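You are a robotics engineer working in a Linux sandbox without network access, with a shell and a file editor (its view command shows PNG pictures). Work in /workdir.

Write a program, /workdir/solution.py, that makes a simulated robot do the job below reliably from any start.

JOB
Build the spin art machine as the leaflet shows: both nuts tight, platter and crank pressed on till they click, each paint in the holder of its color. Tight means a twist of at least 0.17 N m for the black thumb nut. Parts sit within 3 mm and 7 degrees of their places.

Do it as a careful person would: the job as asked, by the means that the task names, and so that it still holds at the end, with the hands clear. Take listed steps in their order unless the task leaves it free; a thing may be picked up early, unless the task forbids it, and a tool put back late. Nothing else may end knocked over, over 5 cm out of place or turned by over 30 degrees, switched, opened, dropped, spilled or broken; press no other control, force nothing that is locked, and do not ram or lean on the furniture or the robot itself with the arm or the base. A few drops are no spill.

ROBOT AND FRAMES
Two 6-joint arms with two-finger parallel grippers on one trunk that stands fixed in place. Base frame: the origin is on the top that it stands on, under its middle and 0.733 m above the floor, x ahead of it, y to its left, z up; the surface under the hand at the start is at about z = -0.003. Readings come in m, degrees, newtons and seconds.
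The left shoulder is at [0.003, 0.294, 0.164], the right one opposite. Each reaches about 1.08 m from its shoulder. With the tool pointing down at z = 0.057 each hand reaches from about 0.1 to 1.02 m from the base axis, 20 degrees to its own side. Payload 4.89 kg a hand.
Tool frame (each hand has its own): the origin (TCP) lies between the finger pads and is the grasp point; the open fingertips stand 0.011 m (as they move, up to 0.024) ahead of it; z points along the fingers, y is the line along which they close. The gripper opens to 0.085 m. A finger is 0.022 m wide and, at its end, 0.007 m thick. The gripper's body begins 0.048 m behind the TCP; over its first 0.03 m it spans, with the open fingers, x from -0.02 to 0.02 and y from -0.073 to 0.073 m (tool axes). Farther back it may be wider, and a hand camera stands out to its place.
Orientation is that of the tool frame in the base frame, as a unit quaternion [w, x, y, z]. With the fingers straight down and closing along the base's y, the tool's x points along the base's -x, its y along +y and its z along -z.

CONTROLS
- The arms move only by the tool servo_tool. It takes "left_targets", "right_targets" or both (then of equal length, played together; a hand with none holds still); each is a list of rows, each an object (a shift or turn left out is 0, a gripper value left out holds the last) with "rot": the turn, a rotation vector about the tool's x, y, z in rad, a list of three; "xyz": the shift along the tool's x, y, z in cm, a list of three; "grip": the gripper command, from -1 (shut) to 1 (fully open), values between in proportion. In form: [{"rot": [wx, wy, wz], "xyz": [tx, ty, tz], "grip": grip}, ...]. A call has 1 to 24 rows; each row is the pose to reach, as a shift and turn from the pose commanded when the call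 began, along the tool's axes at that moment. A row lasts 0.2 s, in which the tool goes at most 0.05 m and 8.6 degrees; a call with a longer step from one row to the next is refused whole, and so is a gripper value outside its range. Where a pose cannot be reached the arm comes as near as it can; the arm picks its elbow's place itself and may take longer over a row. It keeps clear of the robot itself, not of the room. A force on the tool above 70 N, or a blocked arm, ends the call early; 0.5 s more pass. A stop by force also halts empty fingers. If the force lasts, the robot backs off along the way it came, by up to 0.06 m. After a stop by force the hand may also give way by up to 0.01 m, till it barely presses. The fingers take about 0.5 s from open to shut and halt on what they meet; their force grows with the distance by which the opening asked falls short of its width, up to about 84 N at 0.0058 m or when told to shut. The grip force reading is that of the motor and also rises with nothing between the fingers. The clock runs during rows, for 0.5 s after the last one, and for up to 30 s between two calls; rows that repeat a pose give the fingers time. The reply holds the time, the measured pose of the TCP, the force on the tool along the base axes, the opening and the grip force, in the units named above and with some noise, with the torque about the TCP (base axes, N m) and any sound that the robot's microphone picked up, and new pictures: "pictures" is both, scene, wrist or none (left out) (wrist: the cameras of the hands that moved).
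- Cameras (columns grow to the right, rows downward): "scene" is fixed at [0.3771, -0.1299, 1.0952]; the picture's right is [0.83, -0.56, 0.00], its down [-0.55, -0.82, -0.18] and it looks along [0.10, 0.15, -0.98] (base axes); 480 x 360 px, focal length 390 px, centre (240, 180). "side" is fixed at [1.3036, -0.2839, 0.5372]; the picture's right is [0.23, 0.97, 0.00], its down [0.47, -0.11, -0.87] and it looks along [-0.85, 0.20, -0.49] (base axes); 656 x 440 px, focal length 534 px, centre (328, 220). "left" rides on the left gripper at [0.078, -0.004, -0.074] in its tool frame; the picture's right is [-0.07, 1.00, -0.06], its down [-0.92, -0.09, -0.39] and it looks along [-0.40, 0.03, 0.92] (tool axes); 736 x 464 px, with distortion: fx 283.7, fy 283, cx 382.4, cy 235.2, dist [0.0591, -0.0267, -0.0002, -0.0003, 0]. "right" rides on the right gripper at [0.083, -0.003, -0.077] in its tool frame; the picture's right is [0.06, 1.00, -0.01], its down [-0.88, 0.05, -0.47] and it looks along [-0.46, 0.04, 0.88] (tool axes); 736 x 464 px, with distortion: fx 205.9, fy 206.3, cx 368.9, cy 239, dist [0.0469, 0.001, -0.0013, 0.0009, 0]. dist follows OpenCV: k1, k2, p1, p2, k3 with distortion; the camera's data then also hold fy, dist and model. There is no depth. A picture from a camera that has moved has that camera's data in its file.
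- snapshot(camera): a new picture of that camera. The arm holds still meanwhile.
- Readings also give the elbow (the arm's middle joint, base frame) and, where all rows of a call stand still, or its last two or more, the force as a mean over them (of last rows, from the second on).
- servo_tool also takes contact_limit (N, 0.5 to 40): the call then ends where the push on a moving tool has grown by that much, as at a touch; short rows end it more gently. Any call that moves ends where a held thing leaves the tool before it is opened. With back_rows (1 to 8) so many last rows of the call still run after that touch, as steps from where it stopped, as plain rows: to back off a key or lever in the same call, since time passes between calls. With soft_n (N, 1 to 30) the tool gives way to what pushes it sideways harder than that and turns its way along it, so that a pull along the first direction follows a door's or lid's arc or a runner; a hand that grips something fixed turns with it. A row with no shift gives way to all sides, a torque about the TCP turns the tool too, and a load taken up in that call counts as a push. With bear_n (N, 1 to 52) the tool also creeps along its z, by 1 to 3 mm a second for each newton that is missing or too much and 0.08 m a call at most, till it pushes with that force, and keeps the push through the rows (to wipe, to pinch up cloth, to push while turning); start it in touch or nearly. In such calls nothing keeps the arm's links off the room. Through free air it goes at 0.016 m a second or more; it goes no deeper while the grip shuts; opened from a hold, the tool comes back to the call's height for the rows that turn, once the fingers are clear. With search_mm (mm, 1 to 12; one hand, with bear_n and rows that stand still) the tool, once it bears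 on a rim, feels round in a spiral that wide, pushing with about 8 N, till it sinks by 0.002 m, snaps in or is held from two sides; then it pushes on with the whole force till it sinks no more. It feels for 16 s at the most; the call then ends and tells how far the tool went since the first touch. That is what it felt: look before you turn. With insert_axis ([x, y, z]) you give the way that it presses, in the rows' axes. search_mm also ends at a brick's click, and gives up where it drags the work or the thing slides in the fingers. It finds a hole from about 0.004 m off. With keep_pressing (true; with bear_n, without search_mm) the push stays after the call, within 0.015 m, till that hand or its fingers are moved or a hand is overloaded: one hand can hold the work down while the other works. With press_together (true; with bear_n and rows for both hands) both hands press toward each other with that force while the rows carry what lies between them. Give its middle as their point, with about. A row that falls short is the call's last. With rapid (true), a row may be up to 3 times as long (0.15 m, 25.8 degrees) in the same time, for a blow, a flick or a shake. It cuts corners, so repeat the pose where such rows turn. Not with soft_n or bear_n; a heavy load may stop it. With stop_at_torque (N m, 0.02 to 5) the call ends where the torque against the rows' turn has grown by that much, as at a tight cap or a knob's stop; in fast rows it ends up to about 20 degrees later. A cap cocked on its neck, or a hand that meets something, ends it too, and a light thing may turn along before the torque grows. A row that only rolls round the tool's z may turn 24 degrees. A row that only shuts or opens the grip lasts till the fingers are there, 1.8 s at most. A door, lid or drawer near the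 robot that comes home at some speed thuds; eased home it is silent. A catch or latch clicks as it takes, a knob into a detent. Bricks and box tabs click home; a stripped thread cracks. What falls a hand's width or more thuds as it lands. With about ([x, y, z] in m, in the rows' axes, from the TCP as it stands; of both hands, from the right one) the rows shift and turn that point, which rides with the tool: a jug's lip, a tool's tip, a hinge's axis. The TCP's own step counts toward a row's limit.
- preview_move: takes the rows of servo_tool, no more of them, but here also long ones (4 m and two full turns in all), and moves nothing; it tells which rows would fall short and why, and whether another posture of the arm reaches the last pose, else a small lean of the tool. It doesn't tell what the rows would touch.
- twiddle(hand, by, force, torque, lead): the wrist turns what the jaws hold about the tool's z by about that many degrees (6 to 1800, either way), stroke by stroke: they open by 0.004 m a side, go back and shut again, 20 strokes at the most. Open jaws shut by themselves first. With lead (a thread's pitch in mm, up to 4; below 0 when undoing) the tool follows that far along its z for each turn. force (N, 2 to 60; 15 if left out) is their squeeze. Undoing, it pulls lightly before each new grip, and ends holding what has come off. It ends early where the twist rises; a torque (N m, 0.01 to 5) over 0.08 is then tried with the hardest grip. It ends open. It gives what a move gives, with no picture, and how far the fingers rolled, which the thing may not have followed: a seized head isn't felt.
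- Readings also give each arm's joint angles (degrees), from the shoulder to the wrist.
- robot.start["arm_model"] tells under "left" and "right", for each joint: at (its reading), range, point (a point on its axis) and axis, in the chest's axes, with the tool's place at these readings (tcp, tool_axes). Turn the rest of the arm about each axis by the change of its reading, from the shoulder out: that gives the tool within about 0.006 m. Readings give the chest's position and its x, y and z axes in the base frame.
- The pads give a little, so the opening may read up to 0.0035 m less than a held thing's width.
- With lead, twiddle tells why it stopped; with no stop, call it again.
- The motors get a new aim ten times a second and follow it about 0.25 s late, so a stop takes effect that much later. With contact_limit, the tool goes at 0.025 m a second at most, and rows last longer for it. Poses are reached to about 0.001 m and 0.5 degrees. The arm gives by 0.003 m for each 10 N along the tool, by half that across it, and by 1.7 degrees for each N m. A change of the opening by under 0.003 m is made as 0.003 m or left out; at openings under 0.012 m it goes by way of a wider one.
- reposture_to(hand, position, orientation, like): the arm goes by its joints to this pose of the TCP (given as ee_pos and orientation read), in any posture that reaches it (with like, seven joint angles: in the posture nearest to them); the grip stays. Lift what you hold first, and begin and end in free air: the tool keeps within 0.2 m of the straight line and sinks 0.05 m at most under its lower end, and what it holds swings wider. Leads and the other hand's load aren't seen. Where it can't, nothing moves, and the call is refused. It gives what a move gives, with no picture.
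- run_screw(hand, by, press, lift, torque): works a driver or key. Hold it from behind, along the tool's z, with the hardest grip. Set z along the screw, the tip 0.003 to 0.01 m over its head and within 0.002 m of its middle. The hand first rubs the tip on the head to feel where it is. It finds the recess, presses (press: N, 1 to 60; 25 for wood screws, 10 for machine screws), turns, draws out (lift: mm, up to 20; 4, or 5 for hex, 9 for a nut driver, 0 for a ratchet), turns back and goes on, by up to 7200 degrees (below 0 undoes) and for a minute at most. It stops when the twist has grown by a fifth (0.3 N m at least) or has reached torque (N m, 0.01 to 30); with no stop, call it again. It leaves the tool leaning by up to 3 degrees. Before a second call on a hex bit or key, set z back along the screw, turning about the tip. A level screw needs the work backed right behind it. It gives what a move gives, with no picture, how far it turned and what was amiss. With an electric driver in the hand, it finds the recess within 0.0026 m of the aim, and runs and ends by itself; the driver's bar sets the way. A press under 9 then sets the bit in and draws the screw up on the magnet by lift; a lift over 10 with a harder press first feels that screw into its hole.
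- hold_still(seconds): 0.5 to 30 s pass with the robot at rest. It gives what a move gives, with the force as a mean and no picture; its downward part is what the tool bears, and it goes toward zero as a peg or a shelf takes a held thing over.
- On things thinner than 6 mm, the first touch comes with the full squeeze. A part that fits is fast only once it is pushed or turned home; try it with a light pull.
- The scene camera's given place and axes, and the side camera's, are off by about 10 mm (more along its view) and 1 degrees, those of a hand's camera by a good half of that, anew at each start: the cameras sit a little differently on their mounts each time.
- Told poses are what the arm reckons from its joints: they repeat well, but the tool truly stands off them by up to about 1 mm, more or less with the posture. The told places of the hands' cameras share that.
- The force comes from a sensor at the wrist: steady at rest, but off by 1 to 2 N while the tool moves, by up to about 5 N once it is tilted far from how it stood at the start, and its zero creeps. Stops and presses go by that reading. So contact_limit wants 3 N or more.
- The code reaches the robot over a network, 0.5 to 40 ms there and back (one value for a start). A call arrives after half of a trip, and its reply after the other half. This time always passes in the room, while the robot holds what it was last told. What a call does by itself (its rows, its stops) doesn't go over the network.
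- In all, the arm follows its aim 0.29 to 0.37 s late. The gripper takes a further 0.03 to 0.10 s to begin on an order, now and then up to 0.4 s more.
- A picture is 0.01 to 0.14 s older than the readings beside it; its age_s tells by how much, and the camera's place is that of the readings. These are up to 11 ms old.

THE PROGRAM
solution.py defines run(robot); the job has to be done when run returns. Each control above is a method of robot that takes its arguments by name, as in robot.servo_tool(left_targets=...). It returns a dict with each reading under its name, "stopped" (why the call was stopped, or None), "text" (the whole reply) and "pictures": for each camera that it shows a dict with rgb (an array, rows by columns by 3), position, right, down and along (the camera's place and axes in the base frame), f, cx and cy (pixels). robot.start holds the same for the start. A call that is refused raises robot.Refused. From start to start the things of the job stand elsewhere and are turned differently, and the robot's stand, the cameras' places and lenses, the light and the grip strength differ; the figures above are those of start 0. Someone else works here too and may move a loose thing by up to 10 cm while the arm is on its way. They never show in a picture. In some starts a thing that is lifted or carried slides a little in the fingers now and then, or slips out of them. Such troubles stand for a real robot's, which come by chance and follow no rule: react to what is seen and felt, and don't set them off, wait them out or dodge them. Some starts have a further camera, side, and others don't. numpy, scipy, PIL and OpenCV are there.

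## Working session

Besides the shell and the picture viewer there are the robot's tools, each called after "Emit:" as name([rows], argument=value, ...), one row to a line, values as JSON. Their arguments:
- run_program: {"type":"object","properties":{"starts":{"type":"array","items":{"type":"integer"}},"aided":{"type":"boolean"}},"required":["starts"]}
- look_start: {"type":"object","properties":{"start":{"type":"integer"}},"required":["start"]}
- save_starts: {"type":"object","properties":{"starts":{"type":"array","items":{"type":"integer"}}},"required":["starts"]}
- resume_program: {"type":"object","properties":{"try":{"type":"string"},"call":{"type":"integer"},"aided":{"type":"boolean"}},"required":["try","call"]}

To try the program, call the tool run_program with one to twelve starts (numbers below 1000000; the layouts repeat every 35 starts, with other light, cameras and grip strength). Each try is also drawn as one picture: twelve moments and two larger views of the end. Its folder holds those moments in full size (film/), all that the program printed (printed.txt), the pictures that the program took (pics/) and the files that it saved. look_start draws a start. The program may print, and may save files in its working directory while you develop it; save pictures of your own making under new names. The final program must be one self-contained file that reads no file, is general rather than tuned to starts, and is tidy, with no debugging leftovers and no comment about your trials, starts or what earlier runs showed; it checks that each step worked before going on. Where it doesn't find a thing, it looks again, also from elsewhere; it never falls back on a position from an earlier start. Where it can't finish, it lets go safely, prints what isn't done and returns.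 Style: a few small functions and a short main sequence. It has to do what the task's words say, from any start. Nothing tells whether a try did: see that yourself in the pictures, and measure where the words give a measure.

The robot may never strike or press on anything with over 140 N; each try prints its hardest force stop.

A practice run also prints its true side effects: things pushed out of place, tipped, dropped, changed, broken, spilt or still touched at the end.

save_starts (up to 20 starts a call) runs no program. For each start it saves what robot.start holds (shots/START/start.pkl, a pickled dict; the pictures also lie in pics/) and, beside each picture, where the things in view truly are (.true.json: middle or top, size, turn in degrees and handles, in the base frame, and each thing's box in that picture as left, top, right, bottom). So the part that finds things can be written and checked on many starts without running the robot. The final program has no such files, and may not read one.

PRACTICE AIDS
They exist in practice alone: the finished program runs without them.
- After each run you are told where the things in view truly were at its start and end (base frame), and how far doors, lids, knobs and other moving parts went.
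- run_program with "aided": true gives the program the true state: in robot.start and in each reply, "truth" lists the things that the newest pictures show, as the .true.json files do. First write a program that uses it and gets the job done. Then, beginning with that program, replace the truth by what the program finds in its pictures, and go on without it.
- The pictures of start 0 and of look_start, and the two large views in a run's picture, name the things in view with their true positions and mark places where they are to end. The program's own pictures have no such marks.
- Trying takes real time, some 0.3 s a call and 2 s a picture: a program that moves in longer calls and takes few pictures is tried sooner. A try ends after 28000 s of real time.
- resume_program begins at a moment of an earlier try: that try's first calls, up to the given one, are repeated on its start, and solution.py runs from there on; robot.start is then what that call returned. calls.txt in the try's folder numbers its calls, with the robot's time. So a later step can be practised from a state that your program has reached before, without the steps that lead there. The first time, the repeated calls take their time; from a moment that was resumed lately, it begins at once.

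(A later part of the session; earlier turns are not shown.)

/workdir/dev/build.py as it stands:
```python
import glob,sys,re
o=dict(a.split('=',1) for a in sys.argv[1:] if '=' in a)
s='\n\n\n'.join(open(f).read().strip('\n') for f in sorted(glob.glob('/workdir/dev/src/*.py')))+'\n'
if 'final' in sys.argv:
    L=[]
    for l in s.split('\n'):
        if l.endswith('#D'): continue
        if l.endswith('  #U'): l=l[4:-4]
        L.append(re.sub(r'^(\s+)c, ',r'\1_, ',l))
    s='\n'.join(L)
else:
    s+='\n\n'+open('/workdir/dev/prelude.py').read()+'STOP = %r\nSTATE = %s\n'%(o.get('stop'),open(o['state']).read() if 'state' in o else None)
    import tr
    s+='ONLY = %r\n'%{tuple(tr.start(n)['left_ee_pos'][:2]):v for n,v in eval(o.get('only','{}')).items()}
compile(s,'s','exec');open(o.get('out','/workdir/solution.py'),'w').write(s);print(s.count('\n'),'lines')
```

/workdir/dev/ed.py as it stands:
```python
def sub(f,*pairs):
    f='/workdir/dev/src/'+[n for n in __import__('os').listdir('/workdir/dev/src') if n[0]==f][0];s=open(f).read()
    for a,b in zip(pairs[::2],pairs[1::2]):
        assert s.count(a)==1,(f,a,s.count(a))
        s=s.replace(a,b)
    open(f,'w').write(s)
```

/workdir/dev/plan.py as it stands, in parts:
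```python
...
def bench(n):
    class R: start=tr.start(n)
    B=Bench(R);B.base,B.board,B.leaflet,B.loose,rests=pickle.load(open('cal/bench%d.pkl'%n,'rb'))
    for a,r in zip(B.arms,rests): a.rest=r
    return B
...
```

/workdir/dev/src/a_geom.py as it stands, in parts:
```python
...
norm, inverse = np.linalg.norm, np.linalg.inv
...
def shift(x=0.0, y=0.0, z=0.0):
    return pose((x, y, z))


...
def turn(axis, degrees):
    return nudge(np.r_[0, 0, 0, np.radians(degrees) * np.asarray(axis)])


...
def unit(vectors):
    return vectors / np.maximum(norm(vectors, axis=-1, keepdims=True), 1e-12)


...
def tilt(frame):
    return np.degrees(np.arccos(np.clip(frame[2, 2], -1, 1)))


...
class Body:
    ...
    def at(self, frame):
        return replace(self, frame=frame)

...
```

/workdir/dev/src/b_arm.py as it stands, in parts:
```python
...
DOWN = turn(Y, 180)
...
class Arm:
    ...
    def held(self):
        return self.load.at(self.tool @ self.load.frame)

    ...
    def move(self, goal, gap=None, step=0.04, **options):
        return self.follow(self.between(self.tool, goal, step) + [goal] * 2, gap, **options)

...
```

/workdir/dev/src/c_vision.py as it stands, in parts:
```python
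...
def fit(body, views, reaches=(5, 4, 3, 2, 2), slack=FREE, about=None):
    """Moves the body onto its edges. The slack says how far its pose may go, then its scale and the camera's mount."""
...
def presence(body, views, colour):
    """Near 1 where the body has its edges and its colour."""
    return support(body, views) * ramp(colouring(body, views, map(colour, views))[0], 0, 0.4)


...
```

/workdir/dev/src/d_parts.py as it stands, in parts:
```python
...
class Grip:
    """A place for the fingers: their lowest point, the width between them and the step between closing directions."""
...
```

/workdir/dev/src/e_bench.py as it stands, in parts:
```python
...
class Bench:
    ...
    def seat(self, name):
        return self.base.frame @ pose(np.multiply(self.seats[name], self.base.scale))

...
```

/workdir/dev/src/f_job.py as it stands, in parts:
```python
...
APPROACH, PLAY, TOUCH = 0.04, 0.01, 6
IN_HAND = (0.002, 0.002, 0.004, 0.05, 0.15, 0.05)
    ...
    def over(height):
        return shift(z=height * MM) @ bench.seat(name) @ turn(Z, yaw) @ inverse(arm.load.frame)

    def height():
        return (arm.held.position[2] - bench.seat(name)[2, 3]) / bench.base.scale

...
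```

View /workdir/dev/v.png

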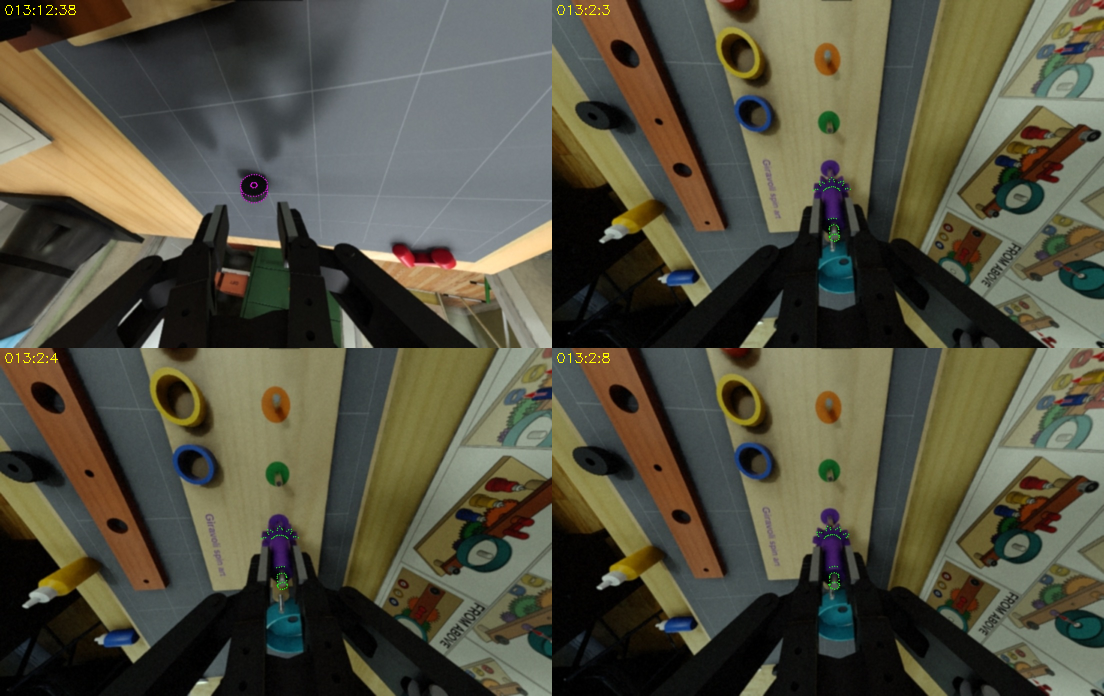

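```bash
cd /workdir/dev; bash lg 013 2 "===== bridge" 62 "seek\|inspect\|T .*gear\|T spin"; echo; bash lg 013 13 "===== green" 14 "inspect\|T spin"
```

```text
 213 392 ===== bridge
 220 400 grasp bridge at [ 0.6839 -0.0771 0.0027] tilt 0 left cost 13.2 pitch 45 tooltilt 45 gripz 2 crowd 0.0 leaf 0
 223 412 before grasp 0.86 [-0.1 0.3 0. ] [o027]
 225 416 gap 36.7 of 37.3 58.5 [ 0.8 -0.1 2.8]
 229 422 base moved [-0.2 -0. -0.3] 0.07 deg sup 0.72 [o028]
 229 422 load 0.27 gap 36.7 59.2 [o029]
 229 422 slid? 0.68 [-2.5 0. 2.9] aside 0.2 tip 1.5
 231 424 load 0.28 gap 36.7 58.6 [o030]
 231 424 slid? 0.71 [-2.6 -0.2 2.8] aside 0.4 tip 1.4
 231 424 base moved [ 0.2 -0. -0.1] 0.10 deg sup 0.75 [o031]
 233 429 lowered to 3.7 [ 0.7 -0.9 4.2] off [0.7 0.2]
 234 447 felt to 3.5 None off [-3.2 4.8]
 235 448 lowered to 3.5 [ 1.3 -1.1 3.4] off [-3.2 4.7]
 236 465 felt to 3.5 None off [-7.8 0. ]
 237 466 lowered to 3.5 [ 1.2 -0.9 3.5] off [-7.8 0. ]
 238 484 felt to 3.5 None off [-6.7 -0.4]
 239 485 T white platter (0.744, 0.356, 0.014) 17 -14.0
 239 485 lowered to 3.4 [ 1. -1.4 3.5] off [-6.7 -0.4]
 240 498 felt to 3.6 stopped in row 2 (left hand): it sank and bears again, or is held from two sides off [-15.1 -3.4]
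 241 499 lowered to 3.5 [ 1.3 -0.5 2.9] off [-15.1 -3.4]
 242 510 felt to 3.2 stopped in row 2 (left hand): it sank and bears again, or is held from two sides off [-18.9 -4.7]
 242 510 TROUBLE the bridge does not go down on its seat
 243 513 set down bridge [ 0.45 -0.333 0.003] cost 11.8 tilt 0 tooltilt 45
 246 522 at 11.7 [ 0.5 -1.4 3.3]
 257 541 grasp bridge at [ 0.4501 -0.3325 0.0117] tilt 4 right cost 5.7 pitch 0 tooltilt 4 gripz 2 crowd 0.0 leaf 0
 259 545 before grasp 0.87 [-0.1 0.2 0. ] [o032]
 261 550 gap 37.2 of 37.3 58.3 [ 0.7 -0.1 0.2]
 266 560 base moved [ 1.6 -0.1 0.1] 0.91 deg sup 0.07 [o033]
 275 571 base refound [-18.6 -4.1 0.8] 5.7 deg sup 0.46 [o034]
 277 579 load 0.63 gap 36.7 58.3 [o035]
 279 581 load 0.19 gap 36.7 58.2 [o036]
 279 581 slid? 0.67 [1. 0.2 3.9] aside 3.1 tip 0.9
 279 581 TROUBLE the bridge has slid in the fingers
 280 585 set down bridge [ 0.526 -0.356 0.003] cost -9.1 tilt 0 tooltilt 1
 284 598 at 1.2 [ 0.5 -0.4 0.1]
 293 609 grasp bridge at [ 0.5257 -0.3559 0.0028] tilt 0 right cost 5.9 pitch 0 tooltilt 0 gripz 2 crowd 0.0 leaf 0
 296 618 before grasp 0.89 [0.1 0. 0. ] [o037]
 298 624 gap 37.2 of 37.3 59.2 [-0.1 0.1 -0.8]
 304 636 base moved [-0.1 -0.4 -0.3] 0.08 deg sup 0.79 [o038]
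 304 636 load 0.63 gap 37.2 58.7 [o039]
 306 638 load 0.64 gap 37.2 58.8 [o040]
 306 638 base moved [0.3 0.1 0.1] 0.00 deg sup 0.75 [o041]
 308 643 lowered to 0.2 [-0.4 0.3 0.2] off [ 0.2 -0.3]
 315 652 base moved [-0.4 0.1 0.1] 0.11 deg sup 0.64 [o042]
 315 652 confirm 0.66 [ 0.3 -0.6 0.6] [o043]
 315 652 ===== first nut
 322 661 grasp first nut at [ 0.7311 -0.0856 0.0028] tilt 0 right cost 8.3 pitch 0 tooltilt 0 gripz 4 crowd 0.0 leaf 0
 324 666 before grasp 0.65 [0.1 0.2 0. ] [o044]
 326 670 gap 24.8 of 24.1 58.8 [ 0.9 -0.2 -0.3]
 327 672 T black thumb nut (0.731, -0.085, 0.04) 1 -133.0
 328 677 T black thumb nut (0.473, -0.2, 0.102) 1 97.0
 329 677 base moved [ 0.2 0.1 -0.3] 0.13 deg sup 0.71 [o045]
 329 677 load 0.51 gap 24.8 58.4 [o046]
 330 678 T black thumb nut (0.473, -0.2, 0.084) 0 97.0
 331 678 load 0.50 gap 24.8 58.8 [o047]
 331 678 base moved [0.2 0.1 0.2] 0.04 deg sup 0.70 [o048]
 332 680 T black thumb nut (0.473, -0.2, 0.083) 0 97.0
 333 682 T black thumb nut (0.473, -0.201, 0.073) 1 97.0
 333 682 lowered to 7.4 [ 1. 1.3 -1.1] off [ 0. -0.4]
 334 683 T black thumb nut (0.473, -0.2, 0.072) 0 97.0
 340 691 base moved [-0.3 -0.1 -0.1] 0.02 deg sup 0.69 [o049]
 340 691 confirm 0.70 [ 0.1 -0.1 -3.6] [o050]

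 122 224 ===== green gear
 130 238 seek green gear [0.568 0.33 ] 0.76 (array([0.5661, 0.33 , 0.021 ]), 0)
 130 238 grasp green gear at [0.5664 0.3297 0.006 ] tilt 0 left cost 6.3 pitch 0 tooltilt 0 gripz 20 crowd 0.0 leaf 0
 132 242 before grasp 0.74 [-0.1 0.3 0. ] [o008]
 133 245 T green gear (0.607, 0.278, 0.02) 0 11.0
 134 246 gap 0.0 of 15.8 58.4 [0.3 0. 0.1]
 134 246 TROUBLE the fingers missed the green gear
 143 256 seek green gear [0.6 0.278] 0.75 (array([0.6062, 0.2781, 0.0207]), 0)
 150 264 seek green gear [0.608 0.278] 0.75 (array([0.6061, 0.2783, 0.021 ]), 0)
 150 264 grasp green gear at [0.6065 0.2782 0.0059] tilt 0 left cost 6.8 pitch 0 tooltilt 0 gripz 20 crowd 0.0 leaf 0
 153 273 before grasp 0.74 [0.2 0. 0. ] [o009]
 155 278 gap 14.8 of 15.8 73.8 [ 0.3 -0.2 0.7]
 156 280 T green gear (0.606, 0.278, 0.051) 0 12.0
 157 281 T green gear (0.605, 0.278, 0.126) 0 12.0
```

```bash
cd /workdir/dev; bash lg 013 15 "===== bridge" 70 "seek\|inspect\|T .*gear\|T spin\|base moved"; bash lg 013 22 "===== first" 20 "seek\|inspect\|T .*gear\|T spin\|base moved"
```

```text
 176 314 ===== bridge
 183 322 grasp bridge at [ 0.6308 -0.003 0.0106] tilt 0 right cost 9.2 pitch -12 tooltilt 12 gripz 2 crowd 0.0 leaf 0
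 186 331 before grasp 0.83 [ 0. -0.4 0. ] [o022]
 188 336 gap 35.6 of 36.0 83.8 [ 0.3 -0.2 0. ]
 189 338 TROUBLE something slipped out of the right hand
 198 349 grasp bridge at [ 0.6305 -0.0032 0.0109] tilt 0 right cost 9.2 pitch -12 tooltilt 12 gripz 2 crowd 0.0 leaf 0
 201 358 before grasp 0.10 [ 0.5 -0.3 0. ] [o023]
 201 358 TROUBLE the bridge has moved
 218 386 grasp bridge at [0.6362 0.0758 0.0121] tilt 0 left cost 13.2 pitch 0 tooltilt 0 gripz 2 crowd 0.5 leaf 5
 222 397 before grasp 0.87 [-0.1 -0.8 0. ] [o024]
 224 402 gap 35.6 of 36.0 84.9 [-0.4 0.5 -0.1]
 229 412 load 0.15 gap 35.6 84.7 [o026]
 229 412 slid? 0.59 [ 1.7 -0.2 4.2] aside 3.8 tip 0.6
 229 412 TROUBLE the bridge has slid in the fingers
 230 415 set down bridge [ 0.481 -0.263 0.011] cost 0.7 tilt 0 tooltilt 1
 233 427 at 0.7 [-0.2 -0.2 -0.3]
 244 446 grasp bridge at [ 0.4815 -0.2627 0.0111] tilt 0 right cost 5.7 pitch 0 tooltilt 0 gripz 2 crowd 0.0 leaf 0
 247 456 before grasp 0.75 [ 0.3 -0.5 0. ] [o027]
 249 460 gap 36.0 of 36.0 84.8 [-0.1 -0.1 0. ]
 254 468 load 0.62 gap 36.0 85.0 [o029]
 256 470 load 0.21 gap 35.6 84.1 [o030]
 256 470 slid? 0.65 [-0.1 0.2 3.4] aside 2.1 tip 0.4
 256 470 TROUBLE the bridge has slid in the fingers
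 257 473 set down bridge [ 0.525 -0.277 0.011] cost -9.3 tilt 0 tooltilt 0
 260 481 at -0.7 [-0.5 0.2 -0.5]
 269 493 grasp bridge at [ 0.5245 -0.2765 0.0109] tilt 0 right cost 6.1 pitch 0 tooltilt 0 gripz 2 crowd 0.0 leaf 0
 271 497 before grasp 0.85 [0.6 0.1 0. ] [o031]
 273 502 gap 35.6 of 36.0 84.1 [ 0.1 0.2 -0.6]
 279 514 load 0.58 gap 35.6 83.8 [o033]
 281 516 load 0.53 gap 35.6 83.5 [o034]
 283 522 lowered to 0.6 [ 0. -0.6 2.3] off [-0.4 -0.4]
 290 531 confirm 0.65 [-0.1 0.4 0.2] [o037]
 290 531 ===== first nut
 297 540 grasp first nut at [ 0.692 -0.1509 0.0106] tilt 0 right cost 7.6 pitch 0 tooltilt 0 gripz 4 crowd 0.0 leaf 0
 299 544 before grasp 0.77 [0.1 0. 0. ] [o038]
 301 549 T black thumb nut (0.693, -0.152, 0.019) 1 -71.0
 301 549 gap 23.8 of 23.3 84.3 [-0.2 -0.2 -0.2]
 302 551 T black thumb nut (0.693, -0.152, 0.049) 0 -71.0
 303 556 T black thumb nut (0.468, -0.139, 0.108) 0 173.0
 304 556 load 0.53 gap 23.8 85.2 [o040]
 305 557 T black thumb nut (0.468, -0.14, 0.091) 1 173.0
 306 557 load 0.62 gap 23.8 84.6 [o041]
 307 559 T black thumb nut (0.468, -0.14, 0.089) 0 173.0
 308 561 T black thumb nut (0.468, -0.141, 0.079) 0 173.0
 308 561 lowered to 6.6 [-0.2 -0.1 -2.5] off [ 0. -0.3]
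 315 570 confirm 0.76 [ 0.2 0. -2.3] [o044]
 315 570 reach over right cost 12.0 (-75, 0, 75, 140, -140)
 319 577 nut stands off 6.50
 322 582 hold left cost -3.3 tilt 0
 326 592 holds with [-3.5 1. 10.9]
 327 657 T black thumb nut (0.468, -0.141, 0.076) 0 118.0
 327 657 twiddle 1130.0 7 None sunk 0.8 None [-1.0, 0.2, 12.8]
 328 720 T black thumb nut (0.468, -0.141, 0.074) 0 -63.0
 328 720 twiddle 900.0 6 None sunk 2.4 None [-1.1, -0.1, 12.5]
 329 755 T black thumb nut (0.468, -0.141, 0.073) 0 6.0
 329 755 twiddle 281.0 4 the twist at the wrist rose to the torque asked for sunk 2.1 None [-1.3, -0.5, 12.4]
 336 772 nut stands off 0.10
 337 774 ===== second nut
 345 789 grasp second nut at [0.6724 0.2914 0.0115] tilt 0 left cost 7.0 pitch 0 tooltilt 0 gripz 4 crowd 0.0 leaf 0
 347 792 before grasp 0.69 [ 0.1 -0.4 0. ] [o046]
 349 796 T black thumb nut (0.673, 0.291, 0.019) 1 160.0
 349 796 gap 23.8 of 23.3 84.5 [-0.8 -0.9 0.9]
 350 798 T black thumb nut (0.672, 0.291, 0.048) 1 160.0
 351 800 T black thumb nut (0.673, 0.291, 0.073) 1 160.0
 352 805 T black thumb nut (0.503, 0.156, 0.1) 0 -32.0
 353 807 T black thumb nut (0.457, 0.118, 0.108) 1 13.0
 354 807 load 0.49 gap 23.8 84.8 [o048]
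 354 807 slid? 0.60 [-0.8 -0.1 -3.2] aside 2.5 tip 10.1
 355 809 T black thumb nut (0.459, 0.118, 0.091) 0 12.0
 356 809 load 0.46 gap 23.8 84.7 [o049]
 204 375 ===== first nut
 211 384 grasp first nut at [0.6893 0.0428 0.0079] tilt 0 right cost 8.5 pitch 0 tooltilt 0 gripz 4 crowd 0.0 leaf 0
 216 399 before grasp 0.50 [-0.2 -0.4 0. ] [o029]
 218 404 T black thumb nut (0.689, 0.043, 0.015) 1 -126.0
 218 404 gap 24.1 of 24.5 44.5 [-0.1 0.2 0.6]
 219 406 T black thumb nut (0.689, 0.043, 0.046) 0 -126.0
 220 411 T black thumb nut (0.474, -0.095, 0.106) 0 64.0
 221 412 T black thumb nut (0.464, -0.103, 0.109) 1 57.0
 222 412 load 0.35 gap 24.1 44.7 [o031]
 222 412 slid? 0.55 [ 1. -0.1 -0.8] aside 0.3 tip 5.4
 223 414 T black thumb nut (0.464, -0.103, 0.091) 0 56.0
 224 414 load 0.34 gap 24.1 44.6 [o032]
 224 414 slid? 0.57 [ 1.6 0. -1.6] aside 0.3 tip 6.8
 224 414 TROUBLE the first nut has slid in the fingers
 225 418 T black thumb nut (0.464, -0.102, 0.141) 0 56.0
 225 418 set down first nut [ 0.549 -0.239 0.008] cost -9.1 tilt 0 tooltilt 7
 226 420 T black thumb nut (0.55, -0.24, 0.04) 7 114.0
 227 424 T black thumb nut (0.55, -0.24, 0.016) 6 114.0
 227 424 at 1.8 [ 0. -0.3 0.9]
 228 425 T black thumb nut (0.551, -0.241, 0.015) 0 114.0
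```

```bash
cd /workdir/dev; bash lg 013 4 "===== yellow" 30 "seek\|inspect\|T .*gear\|T spin\|base moved"; bash lg 013 2 "===== blue" 60 "seek\|inspect\|T .*gear\|T spin\|base moved"; grep -h "slid?" ../runs/01[1-3]*/log.txt | awk '{print}' | sed 's/  */ /g' | wc -l
```

```text
 524 1260 ===== yellow paint
 531 1269 grasp yellow paint at [0.6901 0.2204 0.0101] tilt 0 left cost 7.4 pitch 0 tooltilt 0 gripz 18 crowd 0.0 leaf 0
 533 1272 before grasp 0.56 [ 0.1 -0.3 0. ] [o079]
 535 1276 gap 22.9 of 22.9 20.7 [ 0.3 -0.8 0.7]
 536 1278 T yellow paint dropper (0.691, 0.22, 0.069) 1 51.0
 537 1280 T yellow paint dropper (0.691, 0.22, 0.119) 1 51.0
 538 1282 T yellow paint dropper (0.565, -0.044, 0.119) 1 103.0
 539 1284 T yellow paint dropper (0.565, -0.043, 0.092) 0 103.0
 540 1284 load 0.47 gap 22.9 20.7 [o081]
 540 1284 slid? 0.55 [-1.4 0.1 -0.4] aside 1.4 tip 1.1
 541 1286 T yellow paint dropper (0.564, -0.044, 0.074) 0 102.0
 542 1286 load 0.29 gap 22.9 20.1 [o082]
 542 1286 slid? 0.56 [-1.9 -0.4 -0.5] aside 1.9 tip 1.2
 542 1286 TROUBLE the yellow paint has slid in the fingers
 543 1289 T yellow paint dropper (0.564, -0.043, 0.124) 0 102.0
 543 1289 set down yellow paint [0.482 0.274 0.01 ] cost -9.3 tilt 0 tooltilt 1
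 544 1291 T yellow paint dropper (0.564, -0.043, 0.164) 0 102.0
 545 1294 T yellow paint dropper (0.483, 0.275, 0.164) 1 51.0
 546 1295 T yellow paint dropper (0.483, 0.276, 0.064) 2 51.0
 547 1299 T yellow paint dropper (0.483, 0.275, 0.039) 1 51.0
 547 1299 at 0.6 [ 0.1 -0.1 0.9]
 548 1300 T yellow paint dropper (0.483, 0.276, 0.039) 0 51.0
 556 1309 grasp yellow paint at [0.4822 0.276 0.0102] tilt 0 left cost 5.3 pitch 0 tooltilt 0 gripz 18 crowd 0.0 leaf 0
 559 1318 before grasp 0.59 [-0.1 -0.2 0. ] [o083]
 561 1323 T yellow paint dropper (0.483, 0.277, 0.039) 0 51.0
 561 1323 gap 23.2 of 22.9 20.7 [-0.1 -0.3 0.5]
 562 1325 T yellow paint dropper (0.483, 0.276, 0.068) 0 50.0
 563 1326 T yellow paint dropper (0.483, 0.276, 0.144) 0 50.0
 564 1331 T yellow paint dropper (0.564, -0.043, 0.143) 0 162.0
 565 1332 T yellow paint dropper (0.564, -0.043, 0.091) 1 162.0
 595 1417 ===== blue paint
 602 1426 grasp blue paint at [0.7715 0.1783 0. ] tilt 88 left cost 30.6 pitch -110 tooltilt 22 gripz 18 crowd 0.0 leaf 0
 604 1435 before grasp 0.62 [ 1. -0.1 0. ] [o098]
 606 1440 gap 23.2 of 23.1 15.9 [ 0.2 -1.2 1.5]
 607 1442 T blue paint dropper (0.801, 0.175, 0.033) 90 -96.0
 607 1442 set down blue paint [0.544 0.184 0.014] cost 20.8 tilt 90 tooltilt 20
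 608 1447 T blue paint dropper (0.529, 0.21, 0.04) 92 32.0
 609 1451 T blue paint dropper (0.528, 0.21, 0.015) 92 33.0
 609 1451 at -1.0 [ 0.5 -0.5 -0.1]
 610 1452 T blue paint dropper (0.533, 0.212, 0.014) 90 32.0
 611 1454 T blue paint dropper (0.533, 0.211, 0.014) 90 31.0
 618 1462 grasp blue paint at [0.5476 0.1868 0.0122] tilt 88 left cost 9.4 pitch -35 tooltilt 53 gripz 18 crowd 0.0 leaf 0
 621 1475 before grasp 0.64 [-0.3 -0.1 0. ] [o099]
 623 1480 gap 23.2 of 23.1 15.9 [ 1. -1.3 3. ]
 624 1482 T blue paint dropper (0.533, 0.211, 0.044) 90 31.0
 625 1484 T blue paint dropper (0.532, 0.211, 0.144) 90 31.0
 626 1488 T blue paint dropper (0.565, -0.09, 0.142) 3 -13.0
 627 1489 T blue paint dropper (0.565, -0.09, 0.083) 2 -13.0
 628 1489 load 0.36 gap 23.2 15.9 [o101]
 628 1489 slid? 0.59 [1.1 0.2 1.8] aside 1.8 tip 7.0
 628 1489 TROUBLE the blue paint has slid in the fingers
 629 1493 T blue paint dropper (0.564, -0.09, 0.133) 2 -13.0
 629 1493 set down blue paint [ 0.46 -0.341 0.003] cost -9.2 tilt 0 tooltilt 42
 630 1498 T blue paint dropper (0.458, -0.338, 0.134) 4 -144.0
 631 1500 T blue paint dropper (0.457, -0.337, 0.058) 4 -144.0
 632 1504 T blue paint dropper (0.458, -0.337, 0.032) 4 -144.0
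 632 1504 at -0.6 [ 0.9 -1.6 3.3]
 633 1505 T blue paint dropper (0.459, -0.339, 0.032) 0 -144.0
 643 1523 grasp blue paint at [ 0.459 -0.3394 0.0027] tilt 0 right cost 5.2 pitch 0 tooltilt 0 gripz 18 crowd 0.0 leaf 0
 645 1529 before grasp 0.66 [0.2 0.1 0. ] [o102]
 647 1534 gap 23.2 of 23.1 16.2 [ 0.3 -0.2 0.2]
 648 1536 T blue paint dropper (0.459, -0.339, 0.061) 0 -144.0
 649 1537 T blue paint dropper (0.459, -0.339, 0.137) 0 -144.0
 650 1540 T blue paint dropper (0.564, -0.09, 0.136) 0 -154.0
 651 1541 T blue paint dropper (0.565, -0.091, 0.084) 0 -154.0
 652 1541 load 0.52 gap 23.2 16.3 [o104]
 653 1543 T blue paint dropper (0.565, -0.09, 0.066) 0 -153.0
 654 1543 load 0.41 gap 23.2 16.3 [o105]
 654 1543 slid? 0.50 [2.6 0. 2.9] aside 3.7 tip 7.1
 655 1545 T blue paint dropper (0.565, -0.09, 0.065) 0 -153.0
 656 1548 T blue paint dropper (0.565, -0.09, 0.047) 0 -153.0
 656 1548 lowered to 0.6 [ 0.7 -0.3 0.6] off [ 0.6 -0. ]
 663 1557 confirm 0.59 [ 0.7 -0.2 -0.2] [o108]
80
```

```bash
cd /workdir/dev; for s in 4 14 15 2; do echo "--- $s"; grep -v "seek\|inspect\|   up\|T spin" ../runs/013_start$s/log.txt | grep -B5 -A4 "slipped" | sed 's/  */ /g' | cut -c1-130; done
```

```text
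--- 4
 184 335 gap 36.9 of 37.0 35.0 [-0.7 -0.3 2.5]
 185 337 T gear bridge (0.658, 0.021, 0.044) 0 96.0
 186 338 T gear bridge (0.658, 0.021, 0.093) 0 96.0
 187 340 T orange gear (0.495, -0.051, 0.055) 2 129.0
 187 340 T gear bridge (0.524, 0.006, 0.044) 8 97.0
 187 340 TROUBLE something slipped out of the left hand
 203 359 grasp bridge at [0.5228 0.0058 0.0393] tilt 8 right cost 34.9 pitch -35 tooltilt 31 gripz 2 crowd 7.8 leaf 0
 208 375 before grasp 0.79 [ 0.9 -1.5 0. ] [o023]
 210 380 T green gear (0.488, 0.001, 0.04) 0 119.0
 210 380 T orange gear (0.495, -0.051, 0.055) 2 130.0
--
 370 997 gap 15.2 of 14.8 35.1 [ 2.1 -0.8 -0.4]
 371 999 T red crank (0.678, -0.268, 0.048) 90 -57.0
 371 999 set down crank [ 0.468 -0.263 0.01 ] cost -9.2 tilt 0 tooltilt 62
 372 1001 T red crank (0.678, -0.268, 0.073) 90 -57.0
 373 1002 T red crank (0.62, -0.258, 0.018) 90 -40.0
 373 1002 TROUBLE something slipped out of the right hand
 382 1013 grasp crank at [ 0.6184 -0.2356 0.0185] tilt 92 right cost 17.6 pitch 62 tooltilt 30 gripz 15 crowd 0.0 leaf 2
 385 1024 before grasp 0.60 [-0. 0.8 0. ] [o054]
 387 1028 gap 15.2 of 14.8 34.7 [ 1.9 -0.9 -1.4]
 388 1030 T red crank (0.62, -0.258, 0.049) 90 -40.0
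--
 481 1192 before grasp 0.60 [-0.1 -0. 0. ] [o071]
 483 1197 gap 22.9 of 22.9 20.0 [-0.4 -0.5 0.7]
 484 1199 T red paint dropper (0.645, 0.388, 0.069) 0 -50.0
 485 1200 T red paint dropper (0.645, 0.388, 0.119) 0 -50.0
 486 1202 T red paint dropper (0.613, 0.185, 0.039) 0 -41.0
 486 1202 TROUBLE something slipped out of the left hand
 502 1221 grasp red paint at [0.6123 0.1847 0.0102] tilt 0 left cost 6.7 pitch 0 tooltilt 0 gripz 18 crowd 0.0 leaf 0
 505 1230 before grasp 0.59 [-0. -0.1 0. ] [o072]
 507 1234 T red paint dropper (0.614, 0.185, 0.039) 0 -41.0
 507 1234 gap 23.2 of 22.9 20.9 [-0.2 -0.3 0.8]
--- 14
 343 904 before grasp 0.70 [-0.2 -0.5 0. ] [o052]
 345 908 gap 14.9 of 14.3 88.8 [ 0.4 -0.9 0.2]
 346 910 T red crank (0.685, -0.361, 0.041) 90 111.0
 346 910 set down crank [ 0.451 -0.271 0.012] cost 20.7 tilt 90 tooltilt 20
 347 912 T red crank (0.639, -0.371, 0.011) 90 71.0
 347 912 TROUBLE something slipped out of the right hand
 366 938 grasp crank at [ 0.65 -0.3896 0.0113] tilt 89 right cost 15.7 pitch 62 tooltilt 27 gripz 15 crowd 0.0 leaf 0
 368 947 before grasp 0.66 [ 1. -0.5 0. ] [o053]
 370 952 gap 14.9 of 14.3 89.1 [ 0.4 -0.6 -0.4]
 371 954 T red crank (0.64, -0.371, 0.042) 90 71.0
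--
 461 1111 T red paint dropper (0.627, 0.395, 0.031) 0 -18.0
 461 1111 gap 22.1 of 22.1 14.5 [ 0.7 -0.4 -0.2]
 462 1112 T red paint dropper (0.627, 0.394, 0.062) 1 -17.0
 463 1114 T red paint dropper (0.626, 0.394, 0.112) 1 -17.0
 464 1117 T red paint dropper (0.576, 0.084, 0.031) 0 -27.0
 464 1117 TROUBLE something slipped out of the left hand
 482 1158 grasp red paint at [0.5755 0.0842 0.0028] tilt 0 left cost 6.8 pitch 0 tooltilt 0 gripz 18 crowd 0.0 leaf 0
 485 1162 before grasp 0.65 [0.1 0.1 0. ] [o071]
 487 1166 T red paint dropper (0.575, 0.083, 0.031) 0 -27.0
 487 1166 gap 22.3 of 22.1 23.2 [ 0.2 -0.3 -0.5]
--- 15
 176 314 ===== bridge
 183 322 grasp bridge at [ 0.6308 -0.003 0.0106] tilt 0 right cost 9.2 pitch -12 tooltilt 12 gripz 2 crowd 0.0 leaf 0
 186 331 before grasp 0.83 [ 0. -0.4 0. ] [o022]
 188 336 gap 35.6 of 36.0 83.8 [ 0.3 -0.2 0. ]
 189 338 T gear bridge (0.631, -0.005, 0.016) 0 91.0
 189 338 TROUBLE something slipped out of the right hand
 198 349 grasp bridge at [ 0.6305 -0.0032 0.0109] tilt 0 right cost 9.2 pitch -12 tooltilt 12 gripz 2 crowd 0.0 leaf 0
 199 356 T gear bridge (0.636, 0.065, 0.016) 0 91.0
 200 358 T gear bridge (0.636, 0.075, 0.016) 0 91.0
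 201 358 before grasp 0.10 [ 0.5 -0.3 0. ] [o023]
--- 2
 453 1180 gap 15.2 of 15.0 58.7 [ 1.2 -0.6 -0.2]
 454 1182 T red crank (0.691, -0.417, 0.041) 90 10.0
 454 1182 set down crank [ 0.67 -0.217 0.003] cost -9.4 tilt 0 tooltilt 45
 455 1183 T red crank (0.691, -0.416, 0.066) 90 9.0
 456 1186 T red crank (0.687, -0.253, 0.019) 0 13.0
 456 1186 TROUBLE something slipped out of the right hand
 472 1206 grasp crank at [ 0.6715 -0.2569 0.0026] tilt 0 right cost 7.9 pitch 0 tooltilt 0 gripz 2.5 crowd 0.0 leaf 0
 474 1211 before grasp 0.64 [-0.6 0.2 0. ] [o068]
 476 1216 T red crank (0.687, -0.253, 0.019) 0 11.0
 476 1216 gap 17.5 of 17.1 58.7 [ 0.2 -0.9 -0.3]
```

```bash
cd /workdir/dev; for s in 14 4 15 22 2 31 13; do echo "--- $s $(grep 'T .*base' ../runs/013_start$s/log.txt | tail -1 | awk '{print $NF}')"; grep "T red crank\|  gap .* of\|lowered to\|===== [cpr]\|pressed" ../runs/013_start$s/log.txt | sed -n '/===== crank/,/===== red/p' | awk '/T red crank/{printf "%s/%s ", $(NF-1),$NF; next} /gap/{printf "G "; next} /lowered/{printf "L "; next} /pressed/{printf "P "; next} {printf "| "}' | sed 's/\.0//g'; echo; done; for s in 1 9 30; do grep "T spin art leaflet" ../runs/013_start$s/log.txt | sed -n '1p;$p'; done
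```

```text
--- 14 96.0
| G 90/111 90/71 G 90/71 90/71 1/20 1/19 1/20 0/20 0/21 G 0/21 1/26 1/102 1/103 1/102 1/102 1/102 L 0/102 1/102 P 0/102 | G L P | 
--- 4 96.0
| 90/-57 G 90/-57 90/-57 90/-40 G 90/-40 90/-40 3/-41 2/-41 2/-41 0/-41 0/-39 G 0/-40 0/-40 0/153 0/98 0/98 0/98 0/98 0/98 L 0/98 0/98 P 0/98 P 0/98 0/98 | G L P P | 
--- 15 93.0
| 90/74 G 90/74 76/-66 2/160 2/160 0/160 0/161 G 0/161 0/161 0/94 0/94 0/94 0/94 0/94 L P 1/94 P 1/94 P 0/95 0/95 | G L P | 
--- 22 92.0
| 90/116 G 90/116 90/116 1/99 2/100 2/99 0/100 G 0/100 0/100 0/93 0/92 0/92 0/93 0/93 L 0/93 P 0/93 P P 0/93 P 0/93 1/93 | G L P | 
--- 2 80.0
| 90/10 G 90/10 90/9 0/13 0/11 G 0/11 0/11 0/79 0/79 0/79 0/79 L 0/79 P 1/79 P 0/79 0/79 | G L P | 
--- 31 94.0
| G 90/-179 90/-179 1/179 1/179 1/179 0/179 0/178 G 0/178 0/179 0/94 0/94 0/93 1/94 0/94 L 0/93 0/93 P 1/93 | G L P P | 
--- 13 91.0
| G 90/76 90/76 2/80 2/80 2/80 0/80 G 0/80 0/80 0/93 1/93 0/92 0/92 0/92 L 1/92 P P 1/92 P 1/92 P 0/92 | G L P | 
   1    2         T spin art leaflet (0.206, -0.103, 0.125) 0 78.0
 136  271         T spin art leaflet (0.216, -0.104, 0.125) 0 78.0
   2    4         T spin art leaflet (0.219, 0.064, 0.13) 0 102.0
 138  272         T spin art leaflet (0.231, 0.059, 0.13) 0 101.0
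   1    2         T spin art leaflet (0.275, -0.326, 0.13) 0 133.0
 139  301         T spin art leaflet (0.28, -0.32, 0.13) 0 133.0
```

```bash
cd /workdir/dev; cat ed.py; cp -r src src_bak2; python - <<'E'
from ed import sub
sub('f','for inset in (4, 7.5, 11, 14) if pitch else (11,):','for inset in (1, 4, 7.5, 11, 14) if pitch else (11,):',
'''            yield body.frame @ crossing @ DOWN @ turn(Y, pitch) @ back, pitch, abs(inset - max(4, 11 - abs(pitch) / 8)) / 8
''','''            price = abs(inset - np.interp(abs(pitch), (0, 62, 75), (11, 1, 4))) / 8
            yield body.frame @ crossing @ DOWN @ turn(Y, pitch) @ back, pitch, price
''',
'width - 0.0045 < arm.gap < width + 0.0025','abs(arm.gap - width) < 0.0025',
'''    """Makes sure that the held part is still there and has not slid or turned between the pads."""''',
'''    """Makes sure that the held part is still there, and has at most sunk a little between the pads."""''',
'''    kept = presence(fit(held, [view], (2, 2), np.divide(IN_HAND, 10), tool), [view], colour)
''','''    sunk = [held.at(shift(z=-drop) @ held.frame) for drop in (0, 0.002, 0.004)]
    kept = max(presence(fit(body, [view], (3, 2, 2), np.divide(IN_HAND, 8), tool), [view], colour) for body in sunk)
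''',
'''    aside, tipped = norm(np.cross(slid.position - held.position, unit(view.eye - held.position))), tilt(inverse(held.frame) @ slid.frame)
''','''    aside, tipped = norm(slid.position - held.position), tilt(inverse(held.frame) @ slid.frame)
''',
'(aside > 0.0015 or tipped > 2.5)','(aside > 0.002 or tipped > 2.5)',
'''    free, home = part.entry - part.seat[2], part.stands_off + 2
''','''    free = part.entry - part.seat[2]
    home = min(part.stands_off + 6, free - 1.5)
''',
'''    for attempt in range(5):
        arm.move(shift(z=(home - 3.5 - height()) * bench.base.scale) @ arm.tool, step=0.002, contact_limit=TOUCH)
''','''    for attempt in range(5):
        rest = (part.stands_off - 1.5 - height()) * bench.base.scale
        arm.move(shift(z=rest) @ arm.tool, step=0.002, contact_limit=TOUCH)
''',
'''    arm.move(over(free + 5), step=0.01)
''','''    arm.move(over(free + 8), step=0.01)
''',
'''    arm.move(over(free + 3), step=0.01)
''','''    arm.move(over(free + 6), step=0.01)
''')
sub('d','(Grip(4, 24.8),)','(Grip(2.5, 24.8),)')
E
python build.py; grep -h "lowered to" ../runs/01[0-3]*/log.txt | awk '{print $5}' | sort -n | tr '\n' ' '; cat rv.py
```

```text
def sub(f,*pairs):
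    f='/workdir/dev/src/'+[n for n in __import__('os').listdir('/workdir/dev/src') if n[0]==f][0];s=open(f).read()
    for a,b in zip(pairs[::2],pairs[1::2]):
        assert s.count(a)==1,(f,a,s.count(a))
        s=s.replace(a,b)
    open(f,'w').write(s)
1561 lines
-1.3 -1.2 -1.0 -0.9 -0.6 -0.6 -0.5 -0.4 -0.4 -0.4 -0.3 -0.3 -0.2 -0.2 -0.2 -0.2 -0.1 -0.1 -0.1 -0.1 -0.1 -0.0 -0.0 0.0 0.0 0.0 0.0 0.0 0.1 0.1 0.1 0.1 0.1 0.1 0.1 0.2 0.2 0.2 0.2 0.2 0.3 0.3 0.3 0.3 0.3 0.4 0.4 0.4 0.4 0.4 0.4 0.4 0.4 0.4 0.4 0.5 0.5 0.5 0.5 0.5 0.5 0.5 0.5 0.5 0.5 0.6 0.6 0.6 0.6 0.6 0.6 0.6 0.6 0.6 0.6 0.6 0.7 0.7 0.7 0.7 0.8 0.8 0.8 0.8 0.9 0.9 0.9 0.9 0.9 0.9 0.9 1.0 1.0 1.0 1.0 1.0 1.0 1.0 1.0 1.1 1.1 1.1 1.2 1.2 1.3 1.4 1.4 1.4 1.4 1.5 1.5 1.6 1.6 1.6 1.6 1.7 1.7 1.7 1.7 1.7 1.7 1.8 1.9 1.9 2.1 2.1 2.2 2.6 2.6 2.6 2.6 2.7 2.7 3.1 3.4 3.5 3.5 3.5 3.7 4.9 5.5 5.8 5.8 5.8 5.9 6.0 6.6 6.7 6.8 6.8 6.9 6.9 7.0 7.1 7.1 7.3 7.3 7.3 7.4 7.4 7.4 7.6 7.7 7.7 7.8 8.1 8.4 8.5 8.5 8.6 8.6 8.7 8.7 8.7 8.9 9.0 9.0 9.2 9.2 9.3 9.4 9.4 9.6 9.7 10.7 10.7 11.1 11.6 22.0 26.4 26.6 27.0 39.3 from off import *
import json,os
def rdir(run,n): return '/workdir/runs/%03d_start%d/'%(run,n)
def cam(j): return pose(j['position'],Rotation.from_matrix(np.c_[j['right'],j['down'],j['along']]).as_matrix())
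def rbench(run,n,call):
    d=rdir(run,n);k=max(c for c in [int(f[5:-4]) for f in os.listdir(d) if f.startswith('state')] if c<=call)
    class R: start=tr.start(n%35)
    b=Bench(R);st=eval(open(d+'state%d.txt'%k).read())
    b.seats=st['seats']
    for k in 'base','board','leaflet','leaflet_home': setattr(b,k,replace(getattr(b,k),frame=np.array(st[k][0]),scale=st[k][1]))
    for k in 'loose','fitted': setattr(b,k,{m:Body(m,PARTS[m].shape,np.array(v[0]),v[1]) for m,v in st[k].items()})
    for a,v in zip(b.arms,st['arms']):
        a.cam=inverse(a.tool)@cam(json.load(open(d+'pics/000_%s.json'%a.side)))
        a.mount,a.grey,a.rest=map(np.array,v)
    b.dir=d
    b.shots={}
    b.pic=dict(zip([int(l.split()[0]) for l in open(d+'calls.txt') if 'snapshot' in l],sorted([f[:-4] for f in os.listdir(d+'pics') if f.endswith('png') and f[:4]!='000_'],key=lambda f:int(f.split('_')[0]))))
    if os.path.exists(d+'shots.txt'): b.shots={q[0]:q[1:] for q in map(eval,open(d+'shots.txt'))}
    return b
def rview(b,call,gap=WIDE):
    f=b.pic[call];a=[a for a in b.arms if a.side in f][0]
    j=json.load(open(b.dir+'pics/'+f+'.json'));j['rgb']=cv2.imread(b.dir+'pics/'+f+'.png')[...,::-1].copy()
    tool=cam(j)@inverse(a.cam)
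    if call in b.shots: tool,gap=np.array(b.shots[call][0]),b.shots[call][1]
    v=View(j,a,tool,gap);v.rgb=j['rgb'];v.tool=tool;v.gap=gap;return v
```

```bash
cd /workdir/dev; for f in ../runs/01[0-3]*/log.txt; do awk -v f=$(basename $(dirname $f)) '/=====/{p=$4" "$5} /lowered to/{ if ($5>4 && (p !~ /nut/ || $5>9.3)) print f,p,$5}' $f; done | tr '\n' ';'
```

```text
011_start12 purple gear 26.4;011_start12 green gear 9.4;011_start14 purple gear 26.6;011_start15 green gear 9.3;011_start16 orange gear 7.6;011_start16 bridge  22.0;011_start16 crank  8.7;011_start2 orange gear 8.6;011_start31 green gear 9.2;011_start31 orange gear 27.0;011_start31 orange gear 8.6;011_start31 bridge  5.5;011_start7 second nut 9.6;011_start7 red paint 9.7;013_start12 green gear 9.4;013_start12 bridge  11.6;013_start12 first nut 11.1;013_start13 orange gear 8.4;013_start13 first nut 10.7;013_start15 green gear 8.7;013_start15 orange gear 9.0;013_start22 orange gear 8.1;013_start31 green gear 10.7;013_start31 orange gear 8.7;013_start4 green gear 39.3;
```

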